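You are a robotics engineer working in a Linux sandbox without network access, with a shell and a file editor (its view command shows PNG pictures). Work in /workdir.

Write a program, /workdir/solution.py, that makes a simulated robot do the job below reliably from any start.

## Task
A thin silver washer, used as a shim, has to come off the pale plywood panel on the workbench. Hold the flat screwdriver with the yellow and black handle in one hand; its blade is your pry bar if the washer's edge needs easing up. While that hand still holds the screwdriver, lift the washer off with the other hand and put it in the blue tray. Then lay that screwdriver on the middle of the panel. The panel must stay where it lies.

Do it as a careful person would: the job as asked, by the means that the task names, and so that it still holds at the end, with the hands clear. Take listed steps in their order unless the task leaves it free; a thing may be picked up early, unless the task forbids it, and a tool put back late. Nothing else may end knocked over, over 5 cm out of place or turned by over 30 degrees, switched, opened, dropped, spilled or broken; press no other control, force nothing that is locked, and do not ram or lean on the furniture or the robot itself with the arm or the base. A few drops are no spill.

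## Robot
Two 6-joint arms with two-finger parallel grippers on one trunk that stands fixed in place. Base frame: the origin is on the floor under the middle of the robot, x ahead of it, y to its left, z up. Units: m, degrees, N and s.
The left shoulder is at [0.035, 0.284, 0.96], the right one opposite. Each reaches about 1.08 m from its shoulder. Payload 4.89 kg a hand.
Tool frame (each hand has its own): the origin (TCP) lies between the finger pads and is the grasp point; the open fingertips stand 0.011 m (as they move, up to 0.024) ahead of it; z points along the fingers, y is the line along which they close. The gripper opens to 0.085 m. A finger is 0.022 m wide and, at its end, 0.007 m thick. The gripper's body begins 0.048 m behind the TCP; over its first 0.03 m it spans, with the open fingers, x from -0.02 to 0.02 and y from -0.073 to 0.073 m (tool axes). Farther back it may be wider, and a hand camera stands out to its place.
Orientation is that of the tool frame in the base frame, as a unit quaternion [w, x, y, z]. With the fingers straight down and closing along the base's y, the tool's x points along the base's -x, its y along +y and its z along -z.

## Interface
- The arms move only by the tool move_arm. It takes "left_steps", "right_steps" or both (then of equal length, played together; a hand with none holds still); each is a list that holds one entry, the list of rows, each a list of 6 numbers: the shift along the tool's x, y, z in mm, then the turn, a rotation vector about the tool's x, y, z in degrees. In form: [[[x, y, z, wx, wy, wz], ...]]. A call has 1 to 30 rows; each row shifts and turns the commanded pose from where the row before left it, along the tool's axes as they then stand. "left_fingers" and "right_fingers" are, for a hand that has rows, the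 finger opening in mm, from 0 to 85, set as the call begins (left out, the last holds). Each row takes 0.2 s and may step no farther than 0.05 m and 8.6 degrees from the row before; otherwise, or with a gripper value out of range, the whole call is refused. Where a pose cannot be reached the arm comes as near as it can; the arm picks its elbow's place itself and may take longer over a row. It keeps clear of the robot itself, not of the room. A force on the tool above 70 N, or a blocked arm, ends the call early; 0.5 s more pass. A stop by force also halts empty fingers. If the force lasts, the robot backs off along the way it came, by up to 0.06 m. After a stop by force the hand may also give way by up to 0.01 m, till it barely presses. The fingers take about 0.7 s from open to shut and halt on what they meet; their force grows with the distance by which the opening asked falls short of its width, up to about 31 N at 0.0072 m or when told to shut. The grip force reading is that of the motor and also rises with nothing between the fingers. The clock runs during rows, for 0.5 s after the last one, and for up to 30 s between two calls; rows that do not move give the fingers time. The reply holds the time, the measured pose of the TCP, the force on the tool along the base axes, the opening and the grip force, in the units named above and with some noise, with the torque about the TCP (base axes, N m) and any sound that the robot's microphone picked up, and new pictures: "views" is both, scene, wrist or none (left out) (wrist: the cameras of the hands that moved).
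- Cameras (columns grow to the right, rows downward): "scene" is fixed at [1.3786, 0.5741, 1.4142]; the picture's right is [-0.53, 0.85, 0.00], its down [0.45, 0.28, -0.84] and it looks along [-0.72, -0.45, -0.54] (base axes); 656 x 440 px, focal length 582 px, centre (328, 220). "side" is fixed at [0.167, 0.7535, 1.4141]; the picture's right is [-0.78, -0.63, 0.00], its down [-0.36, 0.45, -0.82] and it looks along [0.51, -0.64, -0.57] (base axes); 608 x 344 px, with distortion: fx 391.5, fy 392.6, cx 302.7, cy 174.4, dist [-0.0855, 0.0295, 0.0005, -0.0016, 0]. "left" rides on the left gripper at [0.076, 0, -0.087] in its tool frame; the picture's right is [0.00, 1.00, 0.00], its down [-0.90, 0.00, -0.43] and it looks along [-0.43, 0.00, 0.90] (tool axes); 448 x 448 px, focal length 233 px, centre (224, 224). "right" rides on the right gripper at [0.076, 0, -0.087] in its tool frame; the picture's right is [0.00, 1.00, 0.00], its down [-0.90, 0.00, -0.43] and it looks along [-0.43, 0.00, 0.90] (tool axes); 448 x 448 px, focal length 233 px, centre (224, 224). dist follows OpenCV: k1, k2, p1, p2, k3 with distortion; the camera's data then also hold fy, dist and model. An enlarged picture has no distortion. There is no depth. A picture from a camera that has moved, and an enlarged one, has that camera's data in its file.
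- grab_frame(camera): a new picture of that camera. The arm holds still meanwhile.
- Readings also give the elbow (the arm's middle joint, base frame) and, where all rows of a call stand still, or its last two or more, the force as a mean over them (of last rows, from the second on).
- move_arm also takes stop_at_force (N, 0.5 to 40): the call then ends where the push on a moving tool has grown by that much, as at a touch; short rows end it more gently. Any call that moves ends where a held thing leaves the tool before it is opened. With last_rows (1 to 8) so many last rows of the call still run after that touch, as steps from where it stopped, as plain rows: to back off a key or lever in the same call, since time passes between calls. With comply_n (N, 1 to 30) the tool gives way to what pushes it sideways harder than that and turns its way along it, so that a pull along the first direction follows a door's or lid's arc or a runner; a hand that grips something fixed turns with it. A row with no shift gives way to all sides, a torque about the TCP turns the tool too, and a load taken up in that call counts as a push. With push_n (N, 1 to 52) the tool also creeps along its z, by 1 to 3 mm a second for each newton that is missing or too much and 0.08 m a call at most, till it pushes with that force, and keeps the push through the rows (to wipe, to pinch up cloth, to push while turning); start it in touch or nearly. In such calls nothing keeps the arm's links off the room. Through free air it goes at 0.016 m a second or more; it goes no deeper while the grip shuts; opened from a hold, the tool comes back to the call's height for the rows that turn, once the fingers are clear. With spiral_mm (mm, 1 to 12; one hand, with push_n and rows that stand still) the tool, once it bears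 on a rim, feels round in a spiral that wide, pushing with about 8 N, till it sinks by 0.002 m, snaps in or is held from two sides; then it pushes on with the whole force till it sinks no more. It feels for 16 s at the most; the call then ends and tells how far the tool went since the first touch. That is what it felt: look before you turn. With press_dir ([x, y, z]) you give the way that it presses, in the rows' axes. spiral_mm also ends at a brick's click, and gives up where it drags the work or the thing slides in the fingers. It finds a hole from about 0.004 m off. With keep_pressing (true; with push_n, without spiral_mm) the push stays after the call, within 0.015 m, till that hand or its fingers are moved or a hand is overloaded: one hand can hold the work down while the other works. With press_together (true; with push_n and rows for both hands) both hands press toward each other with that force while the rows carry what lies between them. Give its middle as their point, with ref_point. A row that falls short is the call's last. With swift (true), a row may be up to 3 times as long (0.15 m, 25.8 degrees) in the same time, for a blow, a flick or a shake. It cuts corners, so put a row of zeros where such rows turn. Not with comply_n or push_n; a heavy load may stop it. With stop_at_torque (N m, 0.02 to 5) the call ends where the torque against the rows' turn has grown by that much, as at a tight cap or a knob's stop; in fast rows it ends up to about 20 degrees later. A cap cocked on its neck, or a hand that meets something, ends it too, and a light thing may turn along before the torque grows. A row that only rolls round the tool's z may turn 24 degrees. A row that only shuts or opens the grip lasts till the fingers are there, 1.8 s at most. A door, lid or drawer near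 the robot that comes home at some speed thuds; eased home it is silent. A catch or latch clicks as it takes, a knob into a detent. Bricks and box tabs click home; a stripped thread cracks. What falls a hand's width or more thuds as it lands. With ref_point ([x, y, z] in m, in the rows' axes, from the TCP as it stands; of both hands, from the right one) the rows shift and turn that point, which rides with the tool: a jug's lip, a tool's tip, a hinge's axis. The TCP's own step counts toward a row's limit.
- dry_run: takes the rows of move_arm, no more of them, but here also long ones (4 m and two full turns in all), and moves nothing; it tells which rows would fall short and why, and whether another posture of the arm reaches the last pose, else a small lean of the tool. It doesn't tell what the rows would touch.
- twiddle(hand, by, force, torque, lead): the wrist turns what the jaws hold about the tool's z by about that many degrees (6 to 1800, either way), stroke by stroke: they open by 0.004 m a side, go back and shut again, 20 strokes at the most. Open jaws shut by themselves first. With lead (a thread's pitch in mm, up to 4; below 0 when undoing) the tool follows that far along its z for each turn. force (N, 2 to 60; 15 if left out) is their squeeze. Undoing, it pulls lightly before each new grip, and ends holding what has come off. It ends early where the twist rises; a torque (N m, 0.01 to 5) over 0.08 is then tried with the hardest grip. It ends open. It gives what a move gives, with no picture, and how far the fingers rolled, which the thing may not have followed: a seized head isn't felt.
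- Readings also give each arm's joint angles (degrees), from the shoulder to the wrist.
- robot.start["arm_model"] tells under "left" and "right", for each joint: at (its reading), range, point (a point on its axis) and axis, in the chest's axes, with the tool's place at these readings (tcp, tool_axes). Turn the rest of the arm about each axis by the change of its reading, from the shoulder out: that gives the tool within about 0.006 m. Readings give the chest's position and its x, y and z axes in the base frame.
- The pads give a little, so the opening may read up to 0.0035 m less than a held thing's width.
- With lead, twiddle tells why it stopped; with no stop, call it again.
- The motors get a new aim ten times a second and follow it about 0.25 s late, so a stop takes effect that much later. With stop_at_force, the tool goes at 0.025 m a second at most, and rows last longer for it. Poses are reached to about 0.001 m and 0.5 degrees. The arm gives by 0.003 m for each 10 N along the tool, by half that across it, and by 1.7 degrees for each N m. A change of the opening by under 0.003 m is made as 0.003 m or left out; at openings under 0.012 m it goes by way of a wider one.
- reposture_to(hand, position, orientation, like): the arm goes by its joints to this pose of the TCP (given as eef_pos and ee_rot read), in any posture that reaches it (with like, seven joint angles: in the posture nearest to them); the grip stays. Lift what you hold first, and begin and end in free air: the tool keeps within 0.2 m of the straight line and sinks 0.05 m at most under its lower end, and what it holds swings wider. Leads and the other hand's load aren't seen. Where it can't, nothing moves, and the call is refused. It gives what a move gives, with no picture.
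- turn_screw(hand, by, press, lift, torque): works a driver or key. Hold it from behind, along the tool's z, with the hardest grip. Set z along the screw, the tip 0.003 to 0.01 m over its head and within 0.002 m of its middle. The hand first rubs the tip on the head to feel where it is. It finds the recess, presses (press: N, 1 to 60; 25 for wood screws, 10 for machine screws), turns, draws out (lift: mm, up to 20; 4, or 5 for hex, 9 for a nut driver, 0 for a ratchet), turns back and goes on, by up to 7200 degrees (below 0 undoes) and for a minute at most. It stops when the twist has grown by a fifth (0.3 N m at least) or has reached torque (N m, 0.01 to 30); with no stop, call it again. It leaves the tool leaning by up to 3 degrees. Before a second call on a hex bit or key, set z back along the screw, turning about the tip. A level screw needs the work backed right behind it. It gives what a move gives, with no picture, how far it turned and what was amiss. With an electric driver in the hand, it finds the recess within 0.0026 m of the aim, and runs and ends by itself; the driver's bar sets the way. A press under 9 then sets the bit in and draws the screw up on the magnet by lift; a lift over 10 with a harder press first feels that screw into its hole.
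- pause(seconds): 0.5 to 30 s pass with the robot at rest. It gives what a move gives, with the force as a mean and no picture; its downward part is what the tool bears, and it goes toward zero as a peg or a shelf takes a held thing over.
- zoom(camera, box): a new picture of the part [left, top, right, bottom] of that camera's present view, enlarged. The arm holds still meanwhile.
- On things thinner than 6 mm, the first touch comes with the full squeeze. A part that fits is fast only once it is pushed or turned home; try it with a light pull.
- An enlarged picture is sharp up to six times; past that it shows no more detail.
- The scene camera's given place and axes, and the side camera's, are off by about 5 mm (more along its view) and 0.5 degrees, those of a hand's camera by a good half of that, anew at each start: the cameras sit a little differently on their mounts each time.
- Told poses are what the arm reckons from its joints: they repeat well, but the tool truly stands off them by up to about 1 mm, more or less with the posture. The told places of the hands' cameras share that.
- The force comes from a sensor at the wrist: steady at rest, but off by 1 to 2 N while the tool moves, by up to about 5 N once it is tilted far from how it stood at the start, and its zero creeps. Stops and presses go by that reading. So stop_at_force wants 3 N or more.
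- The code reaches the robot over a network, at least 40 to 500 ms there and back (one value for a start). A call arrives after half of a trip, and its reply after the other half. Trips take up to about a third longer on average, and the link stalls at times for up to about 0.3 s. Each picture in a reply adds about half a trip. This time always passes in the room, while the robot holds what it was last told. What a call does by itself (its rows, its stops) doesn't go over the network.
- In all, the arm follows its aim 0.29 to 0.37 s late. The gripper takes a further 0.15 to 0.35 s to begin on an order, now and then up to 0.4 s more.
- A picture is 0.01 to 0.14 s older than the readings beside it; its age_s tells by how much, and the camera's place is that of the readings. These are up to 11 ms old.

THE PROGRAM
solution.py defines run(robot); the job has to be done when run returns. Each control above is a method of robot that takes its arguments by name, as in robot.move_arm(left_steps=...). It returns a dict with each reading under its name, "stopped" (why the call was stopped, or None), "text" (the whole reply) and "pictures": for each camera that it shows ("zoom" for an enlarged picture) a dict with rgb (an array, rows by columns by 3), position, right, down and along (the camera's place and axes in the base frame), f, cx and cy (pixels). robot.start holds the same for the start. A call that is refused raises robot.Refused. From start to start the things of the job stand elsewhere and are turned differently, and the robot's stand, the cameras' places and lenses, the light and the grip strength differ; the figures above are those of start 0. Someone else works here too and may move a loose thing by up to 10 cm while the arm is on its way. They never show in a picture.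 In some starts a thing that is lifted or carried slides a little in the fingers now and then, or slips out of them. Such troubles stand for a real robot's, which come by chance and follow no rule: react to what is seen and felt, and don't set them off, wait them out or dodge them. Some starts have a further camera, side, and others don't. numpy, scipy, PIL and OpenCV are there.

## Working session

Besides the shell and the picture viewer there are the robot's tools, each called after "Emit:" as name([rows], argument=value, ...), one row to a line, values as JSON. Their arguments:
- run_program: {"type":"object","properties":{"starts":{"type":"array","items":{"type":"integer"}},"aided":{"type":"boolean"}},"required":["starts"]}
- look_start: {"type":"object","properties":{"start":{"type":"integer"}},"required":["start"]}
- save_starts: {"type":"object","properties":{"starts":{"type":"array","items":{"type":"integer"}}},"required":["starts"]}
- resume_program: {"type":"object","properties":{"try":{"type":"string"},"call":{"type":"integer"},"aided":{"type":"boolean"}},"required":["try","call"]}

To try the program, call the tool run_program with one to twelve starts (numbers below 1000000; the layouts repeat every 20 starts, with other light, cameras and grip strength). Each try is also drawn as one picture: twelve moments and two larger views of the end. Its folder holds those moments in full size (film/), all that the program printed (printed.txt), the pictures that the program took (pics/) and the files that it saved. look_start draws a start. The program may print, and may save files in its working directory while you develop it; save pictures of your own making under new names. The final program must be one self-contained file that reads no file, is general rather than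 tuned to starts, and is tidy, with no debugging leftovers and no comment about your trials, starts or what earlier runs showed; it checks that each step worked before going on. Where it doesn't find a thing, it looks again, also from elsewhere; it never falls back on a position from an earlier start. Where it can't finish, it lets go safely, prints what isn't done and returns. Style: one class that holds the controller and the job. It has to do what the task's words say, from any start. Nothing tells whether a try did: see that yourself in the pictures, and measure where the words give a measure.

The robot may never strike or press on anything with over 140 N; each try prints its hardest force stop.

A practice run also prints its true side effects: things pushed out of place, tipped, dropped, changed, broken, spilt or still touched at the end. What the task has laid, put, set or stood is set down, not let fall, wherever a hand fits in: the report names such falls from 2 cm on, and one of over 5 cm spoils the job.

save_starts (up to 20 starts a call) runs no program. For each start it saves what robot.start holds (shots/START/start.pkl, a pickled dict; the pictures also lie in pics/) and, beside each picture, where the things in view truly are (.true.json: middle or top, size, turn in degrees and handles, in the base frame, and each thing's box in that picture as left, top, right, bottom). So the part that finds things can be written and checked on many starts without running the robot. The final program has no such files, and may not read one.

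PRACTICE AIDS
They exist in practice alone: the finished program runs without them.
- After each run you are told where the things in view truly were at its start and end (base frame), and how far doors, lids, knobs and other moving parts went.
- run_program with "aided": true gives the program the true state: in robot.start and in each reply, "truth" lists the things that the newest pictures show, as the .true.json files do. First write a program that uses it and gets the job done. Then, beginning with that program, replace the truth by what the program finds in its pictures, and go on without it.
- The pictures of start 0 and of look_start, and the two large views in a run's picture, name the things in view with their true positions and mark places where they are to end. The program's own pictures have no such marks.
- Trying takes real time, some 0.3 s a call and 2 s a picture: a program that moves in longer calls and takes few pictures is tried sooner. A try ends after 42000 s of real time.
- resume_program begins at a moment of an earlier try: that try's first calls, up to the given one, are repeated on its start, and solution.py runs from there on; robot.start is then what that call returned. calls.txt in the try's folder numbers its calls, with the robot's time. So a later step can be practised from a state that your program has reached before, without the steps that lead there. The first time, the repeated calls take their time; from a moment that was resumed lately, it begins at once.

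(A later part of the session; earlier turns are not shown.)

View /workdir/runs/023_start1008/film.png

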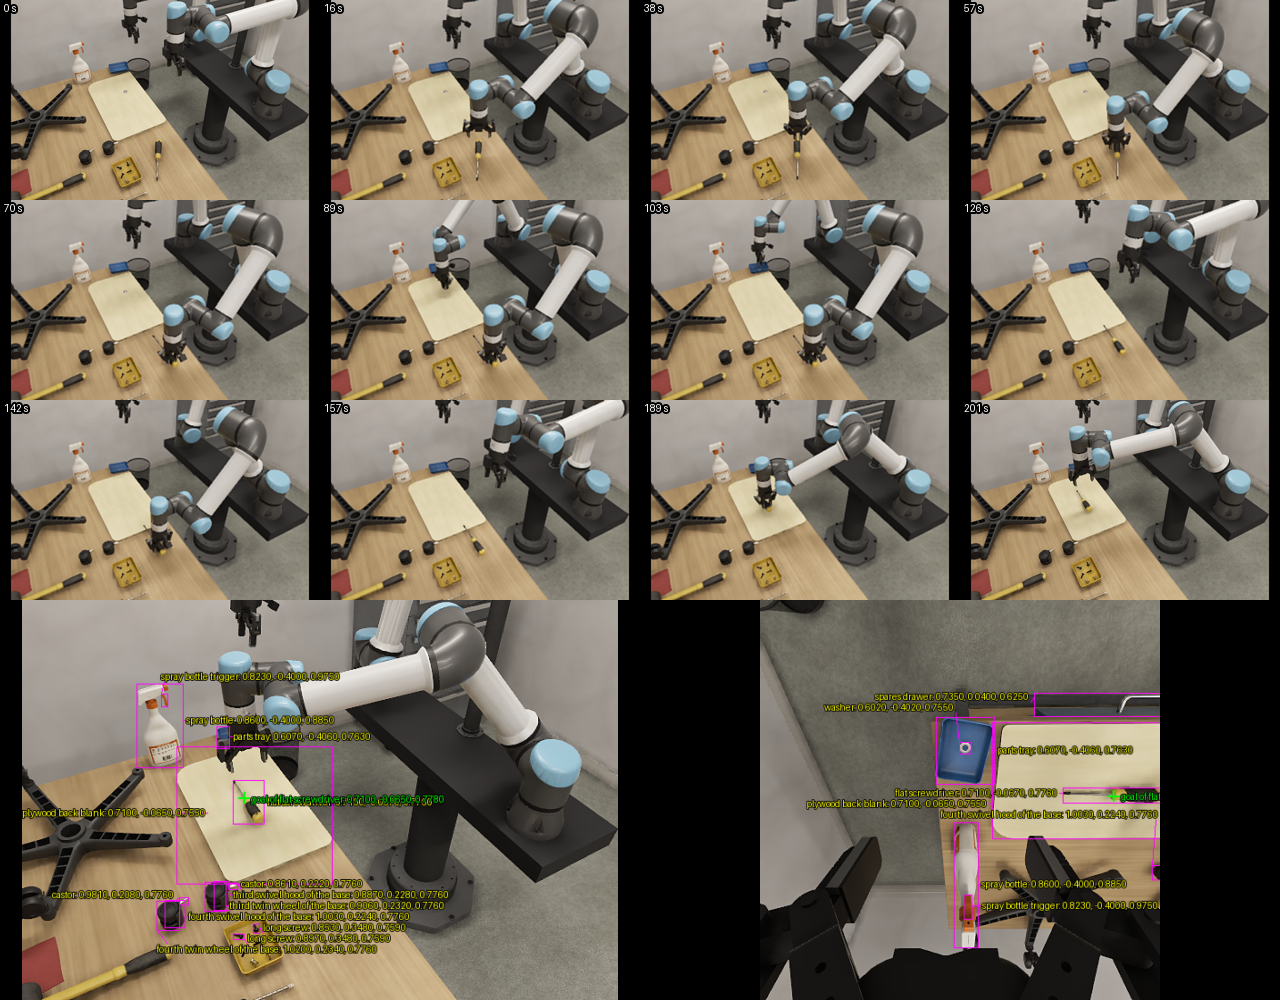

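View /workdir/runs/023_start1004/film.png

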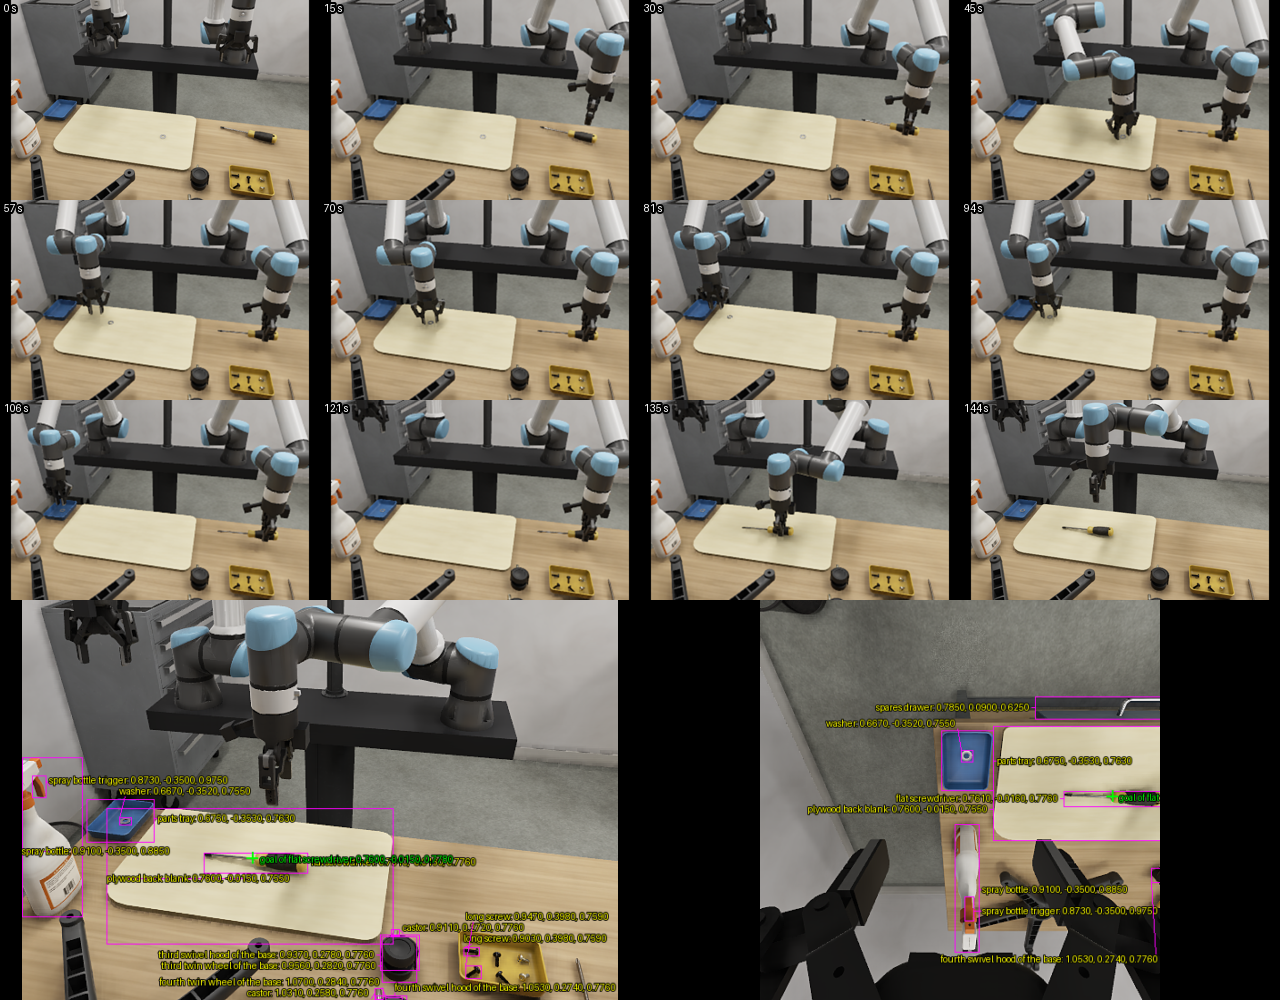

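Emit:
run_program(starts=[1012,1013,1014,1015,1016,1017,1018,1019,1024,1027,1039,1044])

```text
start 1012: the program ran to its end; ended at 130 s after 52 calls; force stops 0; side effects: none; picture: runs/024_start1012/film.png
truly, at the start (base frame, m): flat screwdriver middle [0.685, 0.538, 0.765], turned -130.0 degrees; washer middle [0.834, -0.148, 0.762], turned -17.0 degrees; parts tray middle [0.73, -0.3, 0.763], turned 90.0 degrees; plywood back blank middle [0.76, 0.035, 0.755], turned 0.0 degrees; spray bottle trigger middle [0.873, -0.3, 0.975], turned to -0.0 degrees (shut 0.0, open 20.0); spray bottle middle [0.91, -0.3, 0.885], turned 0.0 degrees; castor middle [0.911, 0.322, 0.776], turned 80.0 degrees; third swivel hood of the base middle [0.937, 0.328, 0.776], turned to -0.0 degrees (shut 0.0, open 360.0); long screw middle [0.903, 0.448, 0.759], turned 27.0 degrees; third twin wheel of the base middle [0.956, 0.332, 0.776], turned to 0.0 degrees (shut 0.0, open 360.0); long screw middle [0.914, 0.488, 0.759], turned 121.0 degrees; spares drawer middle [0.785, 0.14, 0.625], slid to 0.0 (shut 0.0, open 0.36); long screw middle [0.947, 0.448, 0.759], turned 74.0 degrees; parts tray middle [0.925, 0.49, 0.763], turned 90.0 degrees; short screw middle [0.905, 0.53, 0.759], turned -50.0 degrees
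truly, at the end (base frame, m): flat screwdriver middle [0.756, 0.033, 0.776], turned -93.0 degrees; washer middle [0.721, -0.297, 0.755], turned -39.0 degrees; parts tray middle [0.73, -0.3, 0.763], turned 90.0 degrees; plywood back blank middle [0.76, 0.035, 0.755], turned 0.0 degrees; spray bottle trigger middle [0.873, -0.3, 0.975], turned to -0.0 degrees (shut 0.0, open 20.0); castor middle [0.911, 0.322, 0.776], turned 80.0 degrees; spares drawer middle [0.785, 0.14, 0.625], slid to 0.0 (shut 0.0, open 0.36); third swivel hood of the base middle [0.937, 0.328, 0.776], turned to -0.0 degrees (shut 0.0, open 360.0); third twin wheel of the base middle [0.956, 0.332, 0.776], turned to 0.0 degrees (shut 0.0, open 360.0); castor middle [1.031, 0.308, 0.776], turned 100.0 degrees; fourth swivel hood of the base middle [1.053, 0.324, 0.776], turned to -0.0 degrees (shut 0.0, open 360.0); spray bottle middle [0.91, -0.3, 0.885], turned 0.0 degrees; fourth twin wheel of the base middle [1.07, 0.334, 0.776], turned to 0.0 degrees (shut 0.0, open 360.0); long screw middle [0.903, 0.448, 0.759], turned 27.0 degrees; long screw middle [0.947, 0.448, 0.759], turned 74.0 degrees
truly, parts that move: spray bottle trigger turns from 0 (shut) to 20 (open) degrees: -0 at the start, -0 to -0 on the way, -0 at the end; third swivel hood of the base turns from 0 (shut) to 360 (open) degrees: -0 at the start, -0 to -0 on the way, -0 at the end; third twin wheel of the base turns from 0 (shut) to 360 (open) degrees: 0 at the start, 0 to 0 on the way, 0 at the end; spares drawer slides from 0 (shut) to 360 (open) mm: 0 at the start, 0 to 0 on the way, 0 at the end; fourth swivel hood of the base turns from 0 (shut) to 360 (open) degrees: -0 at the start, -0 to -0 on the way, -0 at the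 end; fourth twin wheel of the base turns from 0 (shut) to 360 (open) degrees: 0 at the start, 0 to 0 on the way, 0 at the end
Done: find the things
Done: pick up the screwdriver
Done: put the washer in the tray
Done: lay the screwdriver on the middle of the panel

start 1013: the program ran to its end; ended at 127 s after 51 calls; force stops 0; side effects: none; picture: runs/024_start1013/film.png
truly, at the start (base frame, m): flat screwdriver middle [0.61, 0.329, 0.765], turned -56.0 degrees; washer middle [0.607, -0.064, 0.762], turned 25.0 degrees; parts tray middle [0.68, -0.4, 0.763], turned 90.0 degrees; plywood back blank middle [0.71, -0.065, 0.755], turned 0.0 degrees; spray bottle trigger middle [0.823, -0.4, 0.975], turned to -0.0 degrees (shut 0.0, open 20.0); castor middle [0.861, 0.222, 0.776], turned 80.0 degrees; third swivel hood of the base middle [0.887, 0.228, 0.776], turned to -0.0 degrees (shut 0.0, open 360.0); long screw middle [0.853, 0.348, 0.759], turned 27.0 degrees; third twin wheel of the base middle [0.906, 0.232, 0.776], turned to 0.0 degrees (shut 0.0, open 360.0); spray bottle middle [0.86, -0.4, 0.885], turned 0.0 degrees; long screw middle [0.864, 0.388, 0.759], turned 121.0 degrees; long screw middle [0.897, 0.348, 0.759], turned 74.0 degrees; parts tray middle [0.875, 0.39, 0.763], turned 90.0 degrees; short screw middle [0.855, 0.43, 0.759], turned -50.0 degrees; long screw middle [0.9, 0.394, 0.759], turned 168.0 degrees; castor middle [0.981, 0.208, 0.776], turned 100.0 degrees
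truly, at the end (base frame, m): flat screwdriver middle [0.705, -0.069, 0.776], turned -91.0 degrees; washer middle [0.668, -0.396, 0.755], turned -13.0 degrees; parts tray middle [0.68, -0.4, 0.763], turned 90.0 degrees; plywood back blank middle [0.71, -0.065, 0.755], turned 0.0 degrees; spray bottle trigger middle [0.823, -0.4, 0.975], turned to -0.0 degrees (shut 0.0, open 20.0); castor middle [0.861, 0.222, 0.776], turned 80.0 degrees; spares drawer middle [0.735, 0.04, 0.625], slid to 0.0 (shut 0.0, open 0.36); third swivel hood of the base middle [0.887, 0.228, 0.776], turned to -0.0 degrees (shut 0.0, open 360.0); third twin wheel of the base middle [0.906, 0.232, 0.776], turned to 0.0 degrees (shut 0.0, open 360.0); castor middle [0.981, 0.208, 0.776], turned 100.0 degrees; fourth swivel hood of the base middle [1.003, 0.224, 0.776], turned to -0.0 degrees (shut 0.0, open 360.0); spray bottle middle [0.86, -0.4, 0.885], turned 0.0 degrees; long screw middle [0.853, 0.348, 0.759], turned 27.0 degrees; fourth twin wheel of the base middle [1.02, 0.234, 0.776], turned to 0.0 degrees (shut 0.0, open 360.0)
truly, parts that move: spray bottle trigger turns from 0 (shut) to 20 (open) degrees: -0 at the start, -0 to -0 on the way, -0 at the end; third swivel hood of the base turns from 0 (shut) to 360 (open) degrees: -0 at the start, -0 to -0 on the way, -0 at the end; third twin wheel of the base turns from 0 (shut) to 360 (open) degrees: 0 at the start, 0 to 0 on the way, 0 at the end; tool drawer slides from 0 (shut) to 360 (open) mm: 0 at the start, 0 to 0 on the way, 0 at the end; spares drawer slides from 0 (shut) to 360 (open) mm: 0 at the start, 0 to 0 on the way, 0 at the end; fourth swivel hood of the base turns from 0 (shut) to 360 (open) degrees: -0 at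 the start, -0 to -0 on the way, -0 at the end; fourth twin wheel of the base turns from 0 (shut) to 360 (open) degrees: 0 at the start, 0 to 0 on the way, 0 at the end
Done: find the things
Done: pick up the screwdriver
Done: put the washer in the tray
Done: lay the screwdriver on the middle of the panel

start 1014: the program ran to its end; ended at 232 s after 86 calls; force stops 0; side effects: none; picture: runs/024_start1014/film.png
truly, at the start (base frame, m): flat screwdriver middle [0.655, 0.463, 0.765], turned -106.0 degrees; washer middle [0.592, -0.242, 0.762], turned -128.0 degrees; parts tray middle [0.609, -0.417, 0.763], turned 173.0 degrees; plywood back blank middle [0.71, -0.065, 0.755], turned 0.0 degrees; spray bottle trigger middle [0.823, -0.4, 0.975], turned to -0.0 degrees (shut 0.0, open 20.0); spray bottle middle [0.86, -0.4, 0.885], turned 0.0 degrees; castor middle [0.861, 0.222, 0.776], turned 80.0 degrees; third swivel hood of the base middle [0.887, 0.228, 0.776], turned to -0.0 degrees (shut 0.0, open 360.0); long screw middle [0.853, 0.348, 0.759], turned 27.0 degrees; third twin wheel of the base middle [0.906, 0.232, 0.776], turned to 0.0 degrees (shut 0.0, open 360.0); long screw middle [0.864, 0.388, 0.759], turned 121.0 degrees; long screw middle [0.897, 0.348, 0.759], turned 74.0 degrees; parts tray middle [0.875, 0.39, 0.763], turned 90.0 degrees
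truly, at the end (base frame, m): flat screwdriver middle [0.709, -0.067, 0.768], turned -90.0 degrees; washer middle [0.599, -0.418, 0.755], turned -135.0 degrees; parts tray middle [0.609, -0.417, 0.763], turned 173.0 degrees; plywood back blank middle [0.71, -0.065, 0.755], turned 0.0 degrees; spray bottle trigger middle [0.823, -0.4, 0.975], turned to -0.0 degrees (shut 0.0, open 20.0); castor middle [0.861, 0.222, 0.776], turned 80.0 degrees; spares drawer middle [0.735, 0.04, 0.625], slid to 0.0 (shut 0.0, open 0.36); third swivel hood of the base middle [0.887, 0.228, 0.776], turned to -0.0 degrees (shut 0.0, open 360.0); third twin wheel of the base middle [0.906, 0.232, 0.776], turned to 0.0 degrees (shut 0.0, open 360.0); fourth swivel hood of the base middle [1.003, 0.224, 0.776], turned to -0.0 degrees (shut 0.0, open 360.0); spray bottle middle [0.86, -0.4, 0.885], turned 0.0 degrees; fourth twin wheel of the base middle [1.02, 0.234, 0.776], turned to 0.0 degrees (shut 0.0, open 360.0); long screw middle [0.853, 0.348, 0.759], turned 27.0 degrees
truly, parts that move: spray bottle trigger turns from 0 (shut) to 20 (open) degrees: -0 at the start, -0 to -0 on the way, -0 at the end; third swivel hood of the base turns from 0 (shut) to 360 (open) degrees: -0 at the start, -0 to -0 on the way, -0 at the end; third twin wheel of the base turns from 0 (shut) to 360 (open) degrees: 0 at the start, 0 to 0 on the way, 0 at the end; fourth swivel hood of the base turns from 0 (shut) to 360 (open) degrees: -0 at the start, -0 to -0 on the way, -0 at the end; tool drawer slides from 0 (shut) to 360 (open) mm: 0 at the start, 0 to 0 on the way, 0 at the end; spares drawer slides from 0 (shut) to 360 (open) mm: 0 at the start, 0 to 0 on the way, 0 at the end; fourth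 twin wheel of the base turns from 0 (shut) to 360 (open) degrees: 0 at the start, 0 to 0 on the way, 0 at the end
Done: find the things
Done: pick up the screwdriver
Done: put the washer in the tray
Done: lay the screwdriver on the middle of the panel

start 1015: the program ran to its end; ended at 154 s after 71 calls; force stops 0; side effects: washer was let fall 3 cm into its place; picture: runs/024_start1015/film.png
truly, at the start (base frame, m): flat screwdriver middle [0.688, 0.464, 0.765], turned -42.0 degrees; washer middle [0.718, -0.097, 0.762], turned -146.0 degrees; parts tray middle [0.73, -0.35, 0.763], turned 90.0 degrees; plywood back blank middle [0.76, -0.015, 0.755], turned 0.0 degrees; spray bottle trigger middle [0.873, -0.35, 0.975], turned to -0.0 degrees (shut 0.0, open 20.0); castor middle [0.911, 0.272, 0.776], turned 80.0 degrees; third swivel hood of the base middle [0.937, 0.278, 0.776], turned to -0.0 degrees (shut 0.0, open 360.0); spares drawer middle [0.785, 0.09, 0.625], slid to 0.0 (shut 0.0, open 0.36); third twin wheel of the base middle [0.956, 0.282, 0.776], turned to 0.0 degrees (shut 0.0, open 360.0)
truly, at the end (base frame, m): flat screwdriver middle [0.757, -0.026, 0.776], turned -90.0 degrees; washer middle [0.719, -0.324, 0.755], turned 173.0 degrees; parts tray middle [0.73, -0.35, 0.763], turned 90.0 degrees; plywood back blank middle [0.76, -0.015, 0.755], turned 0.0 degrees; spray bottle trigger middle [0.873, -0.35, 0.975], turned to -0.0 degrees (shut 0.0, open 20.0); castor middle [0.911, 0.272, 0.776], turned 80.0 degrees; spares drawer middle [0.785, 0.09, 0.625], slid to 0.0 (shut 0.0, open 0.36); third swivel hood of the base middle [0.937, 0.278, 0.776], turned to -0.0 degrees (shut 0.0, open 360.0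); third twin wheel of the base middle [0.956, 0.282, 0.776], turned to 0.0 degrees (shut 0.0, open 360.0); castor middle [1.031, 0.258, 0.776], turned 100.0 degrees; fourth swivel hood of the base middle [1.053, 0.274, 0.776], turned to -0.0 degrees (shut 0.0, open 360.0); spray bottle middle [0.91, -0.35, 0.885], turned 0.0 degrees; long screw middle [0.903, 0.398, 0.759], turned 27.0 degrees; fourth twin wheel of the base middle [1.07, 0.284, 0.776], turned to 0.0 degrees (shut 0.0, open 360.0); long screw middle [0.947, 0.398, 0.759], turned 74.0 degrees
truly, parts that move: spray bottle trigger turns from 0 (shut) to 20 (open) degrees: -0 at the start, -0 to -0 on the way, -0 at the end; third swivel hood of the base turns from 0 (shut) to 360 (open) degrees: -0 at the start, -0 to -0 on the way, -0 at the end; spares drawer slides from 0 (shut) to 360 (open) mm: 0 at the start, 0 to 0 on the way, 0 at the end; third twin wheel of the base turns from 0 (shut) to 360 (open) degrees: 0 at the start, 0 to 0 on the way, 0 at the end; tool drawer slides from 0 (shut) to 360 (open) mm: 0 at the start, 0 to 0 on the way, 0 at the end; fourth swivel hood of the base turns from 0 (shut) to 360 (open) degrees: -0 at the start, -0 to -0 on the way, -0 at the end; fourth twin wheel of the base turns from 0 (shut) to 360 (open) degrees: 0 at the start, 0 to 0 on the way, 0 at the end
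Done: find the things
Done: pick up the screwdriver
Done: put the washer in the tray
Done: lay the screwdriver on the middle of the panel

start 1016: the program ran to its end; ended at 150 s after 61 calls; force stops 0; side effects: none; picture: runs/024_start1016/film.png
truly, at the start (base frame, m): flat screwdriver middle [0.765, 0.48, 0.765], turned -86.0 degrees; washer middle [0.709, -0.005, 0.762], turned 129.0 degrees; parts tray middle [0.68, -0.35, 0.763], turned 90.0 degrees; plywood back blank middle [0.71, -0.015, 0.755], turned 0.0 degrees; spray bottle trigger middle [0.823, -0.35, 0.975], turned to -0.0 degrees (shut 0.0, open 20.0); spray bottle middle [0.86, -0.35, 0.885], turned 0.0 degrees; castor middle [0.861, 0.272, 0.776], turned 80.0 degrees; third swivel hood of the base middle [0.887, 0.278, 0.776], turned to -0.0 degrees (shut 0.0, open 360.0); third twin wheel of the base middle [0.906, 0.282, 0.776], turned to 0.0 degrees (shut 0.0, open 360.0); long screw middle [0.853, 0.398, 0.759], turned 27.0 degrees; long screw middle [0.864, 0.438, 0.759], turned 121.0 degrees; long screw middle [0.897, 0.398, 0.759], turned 74.0 degrees; parts tray middle [0.875, 0.44, 0.763], turned 90.0 degrees; short screw middle [0.855, 0.48, 0.759], turned -50.0 degrees; long screw middle [0.9, 0.444, 0.759], turned 168.0 degrees; short screw middle [0.889, 0.477, 0.759], turned -3.0 degrees
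truly, at the end (base frame, m): flat screwdriver middle [0.705, -0.022, 0.776], turned -91.0 degrees; washer middle [0.67, -0.348, 0.755], turned 107.0 degrees; parts tray middle [0.68, -0.35, 0.763], turned 90.0 degrees; plywood back blank middle [0.71, -0.015, 0.755], turned 0.0 degrees; spray bottle trigger middle [0.823, -0.35, 0.975], turned to -0.0 degrees (shut 0.0, open 20.0); castor middle [0.861, 0.272, 0.776], turned 80.0 degrees; spares drawer middle [0.735, 0.09, 0.625], slid to 0.0 (shut 0.0, open 0.36); third swivel hood of the base middle [0.887, 0.278, 0.776], turned to -0.0 degrees (shut 0.0, open 360.0); third twin wheel of the base middle [0.906, 0.282, 0.776], turned to 0.0 degrees (shut 0.0, open 360.0); castor middle [0.981, 0.258, 0.776], turned 100.0 degrees; fourth swivel hood of the base middle [1.003, 0.274, 0.776], turned to -0.0 degrees (shut 0.0, open 360.0); spray bottle middle [0.86, -0.35, 0.885], turned 0.0 degrees; long screw middle [0.853, 0.398, 0.759], turned 27.0 degrees; fourth twin wheel of the base middle [1.02, 0.284, 0.776], turned to 0.0 degrees (shut 0.0, open 360.0); long screw middle [0.897, 0.398, 0.759], turned 74.0 degrees
truly, parts that move: spray bottle trigger turns from 0 (shut) to 20 (open) degrees: -0 at the start, -0 to -0 on the way, -0 at the end; third swivel hood of the base turns from 0 (shut) to 360 (open) degrees: -0 at the start, -0 to -0 on the way, -0 at the end; third twin wheel of the base turns from 0 (shut) to 360 (open) degrees: 0 at the start, 0 to 0 on the way, 0 at the end; spares drawer slides from 0 (shut) to 360 (open) mm: 0 at the start, 0 to 0 on the way, 0 at the end; fourth swivel hood of the base turns from 0 (shut) to 360 (open) degrees: -0 at the start, -0 to -0 on the way, -0 at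 the end; fourth twin wheel of the base turns from 0 (shut) to 360 (open) degrees: 0 at the start, 0 to 0 on the way, 0 at the end
Done: find the things
Done: pick up the screwdriver
Done: put the washer in the tray
Done: lay the screwdriver on the middle of the panel

start 1017: the program ran to its end; ended at 216 s after 82 calls; force stops 0; side effects: none; picture: runs/024_start1017/film.png
truly, at the start (base frame, m): flat screwdriver middle [0.704, 0.513, 0.765], turned 18.0 degrees; washer middle [0.638, -0.171, 0.762], turned -31.0 degrees; parts tray middle [0.73, -0.35, 0.763], turned 90.0 degrees; plywood back blank middle [0.76, -0.015, 0.755], turned 0.0 degrees; spray bottle trigger middle [0.873, -0.35, 0.975], turned to -0.0 degrees (shut 0.0, open 20.0); spray bottle middle [0.91, -0.35, 0.885], turned 0.0 degrees; castor middle [0.911, 0.272, 0.776], turned 80.0 degrees; third swivel hood of the base middle [0.937, 0.278, 0.776], turned to -0.0 degrees (shut 0.0, open 360.0); third twin wheel of the base middle [0.956, 0.282, 0.776], turned to 0.0 degrees (shut 0.0, open 360.0); long screw middle [0.903, 0.398, 0.759], turned 27.0 degrees; long screw middle [0.914, 0.438, 0.759], turned 121.0 degrees; long screw middle [0.947, 0.398, 0.759], turned 74.0 degrees; parts tray middle [0.925, 0.44, 0.763], turned 90.0 degrees; spares drawer middle [0.785, 0.09, 0.625], slid to 0.0 (shut 0.0, open 0.36); castor middle [1.031, 0.258, 0.776], turned 100.0 degrees; short screw middle [0.905, 0.48, 0.759], turned -50.0 degrees
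truly, at the end (base frame, m): flat screwdriver middle [0.76, -0.021, 0.776], turned -90.0 degrees; washer middle [0.721, -0.346, 0.755], turned -49.0 degrees; parts tray middle [0.73, -0.35, 0.763], turned 90.0 degrees; plywood back blank middle [0.76, -0.015, 0.755], turned 0.0 degrees; spray bottle trigger middle [0.873, -0.35, 0.975], turned to -0.0 degrees (shut 0.0, open 20.0); castor middle [0.911, 0.272, 0.776], turned 80.0 degrees; spares drawer middle [0.785, 0.09, 0.625], slid to 0.0 (shut 0.0, open 0.36); third swivel hood of the base middle [0.937, 0.278, 0.776], turned to -0.0 degrees (shut 0.0, open 360.0); third twin wheel of the base middle [0.956, 0.282, 0.776], turned to 0.0 degrees (shut 0.0, open 360.0); castor middle [1.031, 0.258, 0.776], turned 100.0 degrees; fourth swivel hood of the base middle [1.053, 0.274, 0.776], turned to -0.0 degrees (shut 0.0, open 360.0); spray bottle middle [0.91, -0.35, 0.885], turned 0.0 degrees; fourth twin wheel of the base middle [1.07, 0.284, 0.776], turned to 0.0 degrees (shut 0.0, open 360.0); long screw middle [0.903, 0.398, 0.759], turned 27.0 degrees; long screw middle [0.947, 0.398, 0.759], turned 74.0 degrees
truly, parts that move: spray bottle trigger turns from 0 (shut) to 20 (open) degrees: -0 at the start, -0 to -0 on the way, -0 at the end; third swivel hood of the base turns from 0 (shut) to 360 (open) degrees: -0 at the start, -0 to -0 on the way, -0 at the end; third twin wheel of the base turns from 0 (shut) to 360 (open) degrees: 0 at the start, 0 to 0 on the way, 0 at the end; spares drawer slides from 0 (shut) to 360 (open) mm: 0 at the start, 0 to 0 on the way, 0 at the end; tool drawer slides from 0 (shut) to 360 (open) mm: 0 at the start, 0 to 0 on the way, 0 at the end; fourth swivel hood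 of the base turns from 0 (shut) to 360 (open) degrees: -0 at the start, -0 to -0 on the way, -0 at the end; fourth twin wheel of the base turns from 0 (shut) to 360 (open) degrees: 0 at the start, 0 to 0 on the way, 0 at the end
Done: find the things
Done: pick up the screwdriver
Done: put the washer in the tray
Done: lay the screwdriver on the middle of the panel

start 1018: the program ran to its end; ended at 121 s after 48 calls; force stops 0; side effects: none; picture: runs/024_start1018/film.png
truly, at the start (base frame, m): flat screwdriver middle [0.704, 0.477, 0.765], turned -67.0 degrees; washer middle [0.732, -0.237, 0.762], turned -8.0 degrees; parts tray middle [0.687, -0.415, 0.763], turned 0.0 degrees; plywood back blank middle [0.76, -0.065, 0.755], turned 0.0 degrees; spray bottle trigger middle [0.873, -0.4, 0.975], turned to -0.0 degrees (shut 0.0, open 20.0); castor middle [0.911, 0.222, 0.776], turned 80.0 degrees; third swivel hood of the base middle [0.937, 0.228, 0.776], turned to -0.0 degrees (shut 0.0, open 360.0); long screw middle [0.903, 0.348, 0.759], turned 27.0 degrees; third twin wheel of the base middle [0.956, 0.232, 0.776], turned to 0.0 degrees (shut 0.0, open 360.0); spray bottle middle [0.91, -0.4, 0.885], turned 0.0 degrees; long screw middle [0.914, 0.388, 0.759], turned 121.0 degrees; parts tray middle [0.925, 0.39, 0.763], turned 90.0 degrees; short screw middle [0.905, 0.43, 0.759], turned -50.0 degrees; long screw middle [0.947, 0.348, 0.759], turned 74.0 degrees; long screw middle [0.95, 0.394, 0.759], turned 168.0 degrees; short screw middle [0.939, 0.427, 0.759], turned -3.0 degrees
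truly, at the end (base frame, m): flat screwdriver middle [0.756, -0.069, 0.776], turned -91.0 degrees; washer middle [0.676, -0.41, 0.755], turned -20.0 degrees; parts tray middle [0.687, -0.415, 0.763], turned 0.0 degrees; plywood back blank middle [0.76, -0.065, 0.755], turned 0.0 degrees; spray bottle trigger middle [0.873, -0.4, 0.975], turned to -0.0 degrees (shut 0.0, open 20.0); castor middle [0.911, 0.222, 0.776], turned 80.0 degrees; spares drawer middle [0.785, 0.04, 0.625], slid to 0.0 (shut 0.0, open 0.36); third swivel hood of the base middle [0.937, 0.228, 0.776], turned to -0.0 degrees (shut 0.0, open 360.0); third twin wheel of the base middle [0.956, 0.232, 0.776], turned to 0.0 degrees (shut 0.0, open 360.0); castor middle [1.031, 0.208, 0.776], turned 100.0 degrees; fourth swivel hood of the base middle [1.053, 0.224, 0.776], turned to -0.0 degrees (shut 0.0, open 360.0); spray bottle middle [0.91, -0.4, 0.885], turned 0.0 degrees; long screw middle [0.903, 0.348, 0.759], turned 27.0 degrees; fourth twin wheel of the base middle [1.07, 0.234, 0.776], turned to 0.0 degrees (shut 0.0, open 360.0); long screw middle [0.947, 0.348, 0.759], turned 74.0 degrees
truly, parts that move: spray bottle trigger turns from 0 (shut) to 20 (open) degrees: -0 at the start, -0 to -0 on the way, -0 at the end; third swivel hood of the base turns from 0 (shut) to 360 (open) degrees: -0 at the start, -0 to -0 on the way, -0 at the end; third twin wheel of the base turns from 0 (shut) to 360 (open) degrees: 0 at the start, 0 to 0 on the way, 0 at the end; tool drawer slides from 0 (shut) to 360 (open) mm: 0 at the start, 0 to 0 on the way, 0 at the end; spares drawer slides from 0 (shut) to 360 (open) mm: 0 at the start, 0 to 0 on the way, 0 at the end; fourth swivel hood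 of the base turns from 0 (shut) to 360 (open) degrees: -0 at the start, -0 to -0 on the way, -0 at the end; fourth twin wheel of the base turns from 0 (shut) to 360 (open) degrees: 0 at the start, 0 to 0 on the way, 0 at the end
Done: find the things
Done: pick up the screwdriver
Done: put the washer in the tray
Done: lay the screwdriver on the middle of the panel

start 1019: the program ran to its end; ended at 102 s after 37 calls; force stops 0; side effects: none; picture: runs/024_start1019/film.png
truly, at the start (base frame, m): flat screwdriver middle [0.78, 0.597, 0.765], turned -146.0 degrees; washer middle [0.853, -0.019, 0.762], turned -103.0 degrees; parts tray middle [0.756, -0.364, 0.763], turned -160.0 degrees; plywood back blank middle [0.81, -0.015, 0.755], turned 0.0 degrees; long screw middle [0.953, 0.398, 0.759], turned 27.0 degrees; long screw middle [0.964, 0.438, 0.759], turned 121.0 degrees; short screw middle [0.955, 0.48, 0.759], turned -50.0 degrees; castor middle [0.961, 0.272, 0.776], turned 80.0 degrees; parts tray middle [0.975, 0.44, 0.763], turned 90.0 degrees; third swivel hood of the base middle [0.987, 0.278, 0.776], turned to -0.0 degrees (shut 0.0, open 360.0); long screw middle [0.997, 0.398, 0.759], turned 74.0 degrees; spray bottle trigger middle [0.923, -0.35, 0.975], turned to -0.0 degrees (shut 0.0, open 20.0); long screw middle [1.0, 0.444, 0.759], turned 168.0 degrees; short screw middle [0.989, 0.477, 0.759], turned -3.0 degrees; third twin wheel of the base middle [1.006, 0.282, 0.776], turned to 0.0 degrees (shut 0.0, open 360.0)
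truly, at the end (base frame, m): flat screwdriver middle [0.806, -0.012, 0.776], turned -91.0 degrees; washer middle [0.744, -0.358, 0.755], turned -129.0 degrees; parts tray middle [0.756, -0.364, 0.763], turned -160.0 degrees; plywood back blank middle [0.81, -0.015, 0.755], turned 0.0 degrees; spray bottle trigger middle [0.923, -0.35, 0.975], turned to -0.0 degrees (shut 0.0, open 20.0); castor middle [0.961, 0.272, 0.776], turned 80.0 degrees; spares drawer middle [0.835, 0.09, 0.625], slid to 0.0 (shut 0.0, open 0.36); third swivel hood of the base middle [0.987, 0.278, 0.776], turned to -0.0 degrees (shut 0.0, open 360.0); third twin wheel of the base middle [1.006, 0.282, 0.776], turned to 0.0 degrees (shut 0.0, open 360.0); castor middle [1.081, 0.258, 0.776], turned 100.0 degrees; fourth swivel hood of the base middle [1.103, 0.274, 0.776], turned to -0.0 degrees (shut 0.0, open 360.0); spray bottle middle [0.96, -0.35, 0.885], turned 0.0 degrees; fourth twin wheel of the base middle [1.12, 0.284, 0.776], turned to 0.0 degrees (shut 0.0, open 360.0)
truly, parts that move: third swivel hood of the base turns from 0 (shut) to 360 (open) degrees: -0 at the start, -0 to -0 on the way, -0 at the end; spray bottle trigger turns from 0 (shut) to 20 (open) degrees: -0 at the start, -0 to -0 on the way, -0 at the end; third twin wheel of the base turns from 0 (shut) to 360 (open) degrees: 0 at the start, 0 to 0 on the way, 0 at the end; fourth swivel hood of the base turns from 0 (shut) to 360 (open) degrees: -0 at the start, -0 to -0 on the way, -0 at the end; fourth twin wheel of the base turns from 0 (shut) to 360 (open) degrees: 0 at the start, 0 to 0 on the way, 0 at the end; spares drawer slides from 0 (shut) to 360 (open) mm: 0 at the start, 0 to 0 on the way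, 0 at the end
Done: find the things
Done: pick up the screwdriver
Done: put the washer in the tray
Done: lay the screwdriver on the middle of the panel

start 1024: the program ran to its end; ended at 109 s after 41 calls; force stops 0; side effects: none; picture: runs/024_start1024/film.png
truly, at the start (base frame, m): flat screwdriver middle [0.679, 0.454, 0.765], turned -104.0 degrees; washer middle [0.764, 0.13, 0.762], turned -7.0 degrees; parts tray middle [0.675, -0.353, 0.763], turned 0.0 degrees; plywood back blank middle [0.76, -0.015, 0.755], turned 0.0 degrees; spray bottle trigger middle [0.873, -0.35, 0.975], turned to -0.0 degrees (shut 0.0, open 20.0)
truly, at the end (base frame, m): flat screwdriver middle [0.758, -0.013, 0.776], turned -90.0 degrees; washer middle [0.666, -0.347, 0.755], turned -46.0 degrees; parts tray middle [0.675, -0.353, 0.763], turned -1.0 degrees; plywood back blank middle [0.76, -0.015, 0.755], turned 0.0 degrees; spray bottle trigger middle [0.873, -0.35, 0.975], turned to -0.0 degrees (shut 0.0, open 20.0); castor middle [0.911, 0.272, 0.776], turned 80.0 degrees; spares drawer middle [0.785, 0.09, 0.625], slid to 0.0 (shut 0.0, open 0.36); third swivel hood of the base middle [0.937, 0.278, 0.776], turned to -0.0 degrees (shut 0.0, open 360.0); third twin wheel of the base middle [0.956, 0.282, 0.776], turned to 0.0 degrees (shut 0.0, open 360.0); castor middle [1.031, 0.258, 0.776], turned 100.0 degrees; fourth swivel hood of the base middle [1.053, 0.274, 0.776], turned to -0.0 degrees (shut 0.0, open 360.0); spray bottle middle [0.91, -0.35, 0.885], turned 0.0 degrees; long screw middle [0.903, 0.398, 0.759], turned 27.0 degrees; fourth twin wheel of the base middle [1.07, 0.284, 0.776], turned to 0.0 degrees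 (shut 0.0, open 360.0); long screw middle [0.947, 0.398, 0.759], turned 74.0 degrees
truly, parts that move: spray bottle trigger turns from 0 (shut) to 20 (open) degrees: -0 at the start, -0 to -0 on the way, -0 at the end; third swivel hood of the base turns from 0 (shut) to 360 (open) degrees: -0 at the start, -0 to -0 on the way, -0 at the end; third twin wheel of the base turns from 0 (shut) to 360 (open) degrees: 0 at the start, 0 to 0 on the way, 0 at the end; spares drawer slides from 0 (shut) to 360 (open) mm: 0 at the start, 0 to 0 on the way, 0 at the end; fourth swivel hood of the base turns from 0 (shut) to 360 (open) degrees: -0 at the start, -0 to -0 on the way, -0 at the end; fourth twin wheel of the base turns from 0 (shut) to 360 (open) degrees: 0 at the start, 0 to 0 on the way, 0 at the end
Done: find the things
Done: pick up the screwdriver
Done: put the washer in the tray
Done: lay the screwdriver on the middle of the panel

start 1027: the program ran to its end; ended at 174 s after 59 calls; force stops 0; side effects: none; picture: runs/024_start1027/film.png
truly, at the start (base frame, m): flat screwdriver middle [0.739, 0.423, 0.765], turned 35.0 degrees; washer middle [0.852, -0.054, 0.762], turned 83.0 degrees; parts tray middle [0.78, -0.3, 0.763], turned 90.0 degrees; plywood back blank middle [0.81, 0.035, 0.755], turned 0.0 degrees; spray bottle trigger middle [0.923, -0.3, 0.975], turned to -0.0 degrees (shut 0.0, open 20.0); spray bottle middle [0.96, -0.3, 0.885], turned 0.0 degrees; castor middle [0.961, 0.322, 0.776], turned 80.0 degrees
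truly, at the end (base frame, m): flat screwdriver middle [0.808, 0.031, 0.776], turned -91.0 degrees; washer middle [0.772, -0.296, 0.755], turned 57.0 degrees; parts tray middle [0.78, -0.3, 0.763], turned 90.0 degrees; plywood back blank middle [0.81, 0.035, 0.755], turned 0.0 degrees; spray bottle trigger middle [0.923, -0.3, 0.975], turned to -0.0 degrees (shut 0.0, open 20.0); castor middle [0.961, 0.322, 0.776], turned 80.0 degrees; spares drawer middle [0.835, 0.14, 0.625], slid to 0.0 (shut 0.0, open 0.36); third swivel hood of the base middle [0.987, 0.328, 0.776], turned to -0.0 degrees (shut 0.0, open 360.0); third twin wheel of the base middle [1.006, 0.332, 0.776], turned to 0.0 degrees (shut 0.0, open 360.0); castor middle [1.081, 0.308, 0.776], turned 100.0 degrees; fourth swivel hood of the base middle [1.103, 0.324, 0.776], turned to -0.0 degrees (shut 0.0, open 360.0); spray bottle middle [0.96, -0.3, 0.885], turned 0.0 degrees; long screw middle [0.953, 0.448, 0.759], turned 27.0 degrees; fourth twin wheel of the base middle [1.12, 0.334, 0.776], turned to 0.0 degrees (shut 0.0, open 360.0); long screw middle [0.997, 0.448, 0.759], turned 74.0 degrees
truly, parts that move: spray bottle trigger turns from 0 (shut) to 20 (open) degrees: -0 at the start, -0 to -0 on the way, -0 at the end; third swivel hood of the base turns from 0 (shut) to 360 (open) degrees: -0 at the start, -0 to -0 on the way, -0 at the end; third twin wheel of the base turns from 0 (shut) to 360 (open) degrees: 0 at the start, 0 to 0 on the way, 0 at the end; spares drawer slides from 0 (shut) to 360 (open) mm: 0 at the start, 0 to 0 on the way, 0 at the end; tool drawer slides from 0 (shut) to 360 (open) mm: 0 at the start, 0 to 0 on the way, 0 at the end; fourth swivel hood of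 the base turns from 0 (shut) to 360 (open) degrees: -0 at the start, -0 to -0 on the way, -0 at the end; fourth twin wheel of the base turns from 0 (shut) to 360 (open) degrees: 0 at the start, 0 to 0 on the way, 0 at the end
Done: find the things
Done: pick up the screwdriver
Done: put the washer in the tray
Done: lay the screwdriver on the middle of the panel

start 1039: the program ran to its end; ended at 112 s after 47 calls; force stops 0; side effects: none; picture: runs/024_start1039/film.png
truly, at the start (base frame, m): flat screwdriver middle [0.78, 0.597, 0.765], turned -146.0 degrees; washer middle [0.853, -0.019, 0.762], turned -103.0 degrees; parts tray middle [0.756, -0.364, 0.763], turned -160.0 degrees; plywood back blank middle [0.81, -0.015, 0.755], turned 0.0 degrees; spray bottle trigger middle [0.923, -0.35, 0.975], turned to -0.0 degrees (shut 0.0, open 20.0); spray bottle middle [0.96, -0.35, 0.885], turned 0.0 degrees
truly, at the end (base frame, m): flat screwdriver middle [0.809, -0.011, 0.776], turned -89.0 degrees; washer middle [0.746, -0.36, 0.755], turned -130.0 degrees; parts tray middle [0.756, -0.364, 0.763], turned -160.0 degrees; plywood back blank middle [0.81, -0.015, 0.755], turned 0.0 degrees; spray bottle trigger middle [0.923, -0.35, 0.975], turned to -0.0 degrees (shut 0.0, open 20.0); castor middle [0.961, 0.272, 0.776], turned 80.0 degrees; spares drawer middle [0.835, 0.09, 0.625], slid to 0.0 (shut 0.0, open 0.36); third swivel hood of the base middle [0.987, 0.278, 0.776], turned to -0.0 degrees (shut 0.0, open 360.0); third twin wheel of the base middle [1.006, 0.282, 0.776], turned to 0.0 degrees (shut 0.0, open 360.0); castor middle [1.081, 0.258, 0.776], turned 100.0 degrees; fourth swivel hood of the base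 middle [1.103, 0.274, 0.776], turned to -0.0 degrees (shut 0.0, open 360.0); spray bottle middle [0.96, -0.35, 0.885], turned 0.0 degrees; long screw middle [0.953, 0.398, 0.759], turned 27.0 degrees; fourth twin wheel of the base middle [1.12, 0.284, 0.776], turned to 0.0 degrees (shut 0.0, open 360.0); long screw middle [0.997, 0.398, 0.759], turned 74.0 degrees
truly, parts that move: spray bottle trigger turns from 0 (shut) to 20 (open) degrees: -0 at the start, -0 to -0 on the way, -0 at the end; third swivel hood of the base turns from 0 (shut) to 360 (open) degrees: -0 at the start, -0 to -0 on the way, -0 at the end; third twin wheel of the base turns from 0 (shut) to 360 (open) degrees: 0 at the start, 0 to 0 on the way, 0 at the end; spares drawer slides from 0 (shut) to 360 (open) mm: 0 at the start, 0 to 0 on the way, 0 at the end; fourth swivel hood of the base turns from 0 (shut) to 360 (open) degrees: -0 at the start, -0 to -0 on the way, -0 at the end; fourth twin wheel of the base turns from 0 (shut) to 360 (open) degrees: 0 at the start, 0 to 0 on the way, 0 at the end
Done: find the things
Done: pick up the screwdriver
Done: put the washer in the tray
Done: lay the screwdriver on the middle of the panel

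start 1044: the program ran to its end; ended at 109 s after 41 calls; force stops 0; side effects: none; picture: runs/024_start1044/film.png
truly, at the start (base frame, m): flat screwdriver middle [0.679, 0.454, 0.765], turned -104.0 degrees; washer middle [0.764, 0.13, 0.762], turned -7.0 degrees; parts tray middle [0.675, -0.353, 0.763], turned 0.0 degrees; plywood back blank middle [0.76, -0.015, 0.755], turned 0.0 degrees; spray bottle trigger middle [0.873, -0.35, 0.975], turned to -0.0 degrees (shut 0.0, open 20.0); castor middle [0.911, 0.272, 0.776], turned 80.0 degrees; third swivel hood of the base middle [0.937, 0.278, 0.776], turned to -0.0 degrees (shut 0.0, open 360.0); long screw middle [0.903, 0.398, 0.759], turned 27.0 degrees; third twin wheel of the base middle [0.956, 0.282, 0.776], turned to 0.0 degrees (shut 0.0, open 360.0); long screw middle [0.914, 0.438, 0.759], turned 121.0 degrees
truly, at the end (base frame, m): flat screwdriver middle [0.755, -0.017, 0.771], turned -92.0 degrees; washer middle [0.665, -0.351, 0.755], turned -45.0 degrees; parts tray middle [0.675, -0.353, 0.763], turned -1.0 degrees; plywood back blank middle [0.76, -0.015, 0.755], turned 0.0 degrees; spray bottle trigger middle [0.873, -0.35, 0.975], turned to -0.0 degrees (shut 0.0, open 20.0); castor middle [0.911, 0.272, 0.776], turned 80.0 degrees; spares drawer middle [0.785, 0.09, 0.625], slid to 0.0 (shut 0.0, open 0.36); third swivel hood of the base middle [0.937, 0.278, 0.776], turned to -0.0 degrees (shut 0.0, open 360.0); third twin wheel of the base middle [0.956, 0.282, 0.776], turned to 0.0 degrees (shut 0.0, open 360.0); castor middle [1.031, 0.258, 0.776], turned 100.0 degrees; fourth swivel hood of the base middle [1.053, 0.274, 0.776], turned to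 -0.0 degrees (shut 0.0, open 360.0); spray bottle middle [0.91, -0.35, 0.885], turned 0.0 degrees; fourth twin wheel of the base middle [1.07, 0.284, 0.776], turned to 0.0 degrees (shut 0.0, open 360.0); long screw middle [0.903, 0.398, 0.759], turned 27.0 degrees
truly, parts that move: spray bottle trigger turns from 0 (shut) to 20 (open) degrees: -0 at the start, -0 to -0 on the way, -0 at the end; third swivel hood of the base turns from 0 (shut) to 360 (open) degrees: -0 at the start, -0 to -0 on the way, -0 at the end; third twin wheel of the base turns from 0 (shut) to 360 (open) degrees: 0 at the start, 0 to 0 on the way, 0 at the end; fourth swivel hood of the base turns from 0 (shut) to 360 (open) degrees: -0 at the start, -0 to -0 on the way, -0 at the end; fourth twin wheel of the base turns from 0 (shut) to 360 (open) degrees: 0 at the start, 0 to 0 on the way, 0 at the end; spares drawer slides from 0 (shut) to 360 (open) mm: 0 at the start, 0 to 0 on the way, 0 at the end
Done: find the things
Done: pick up the screwdriver
Done: put the washer in the tray
Done: lay the screwdriver on the middle of the panel
```

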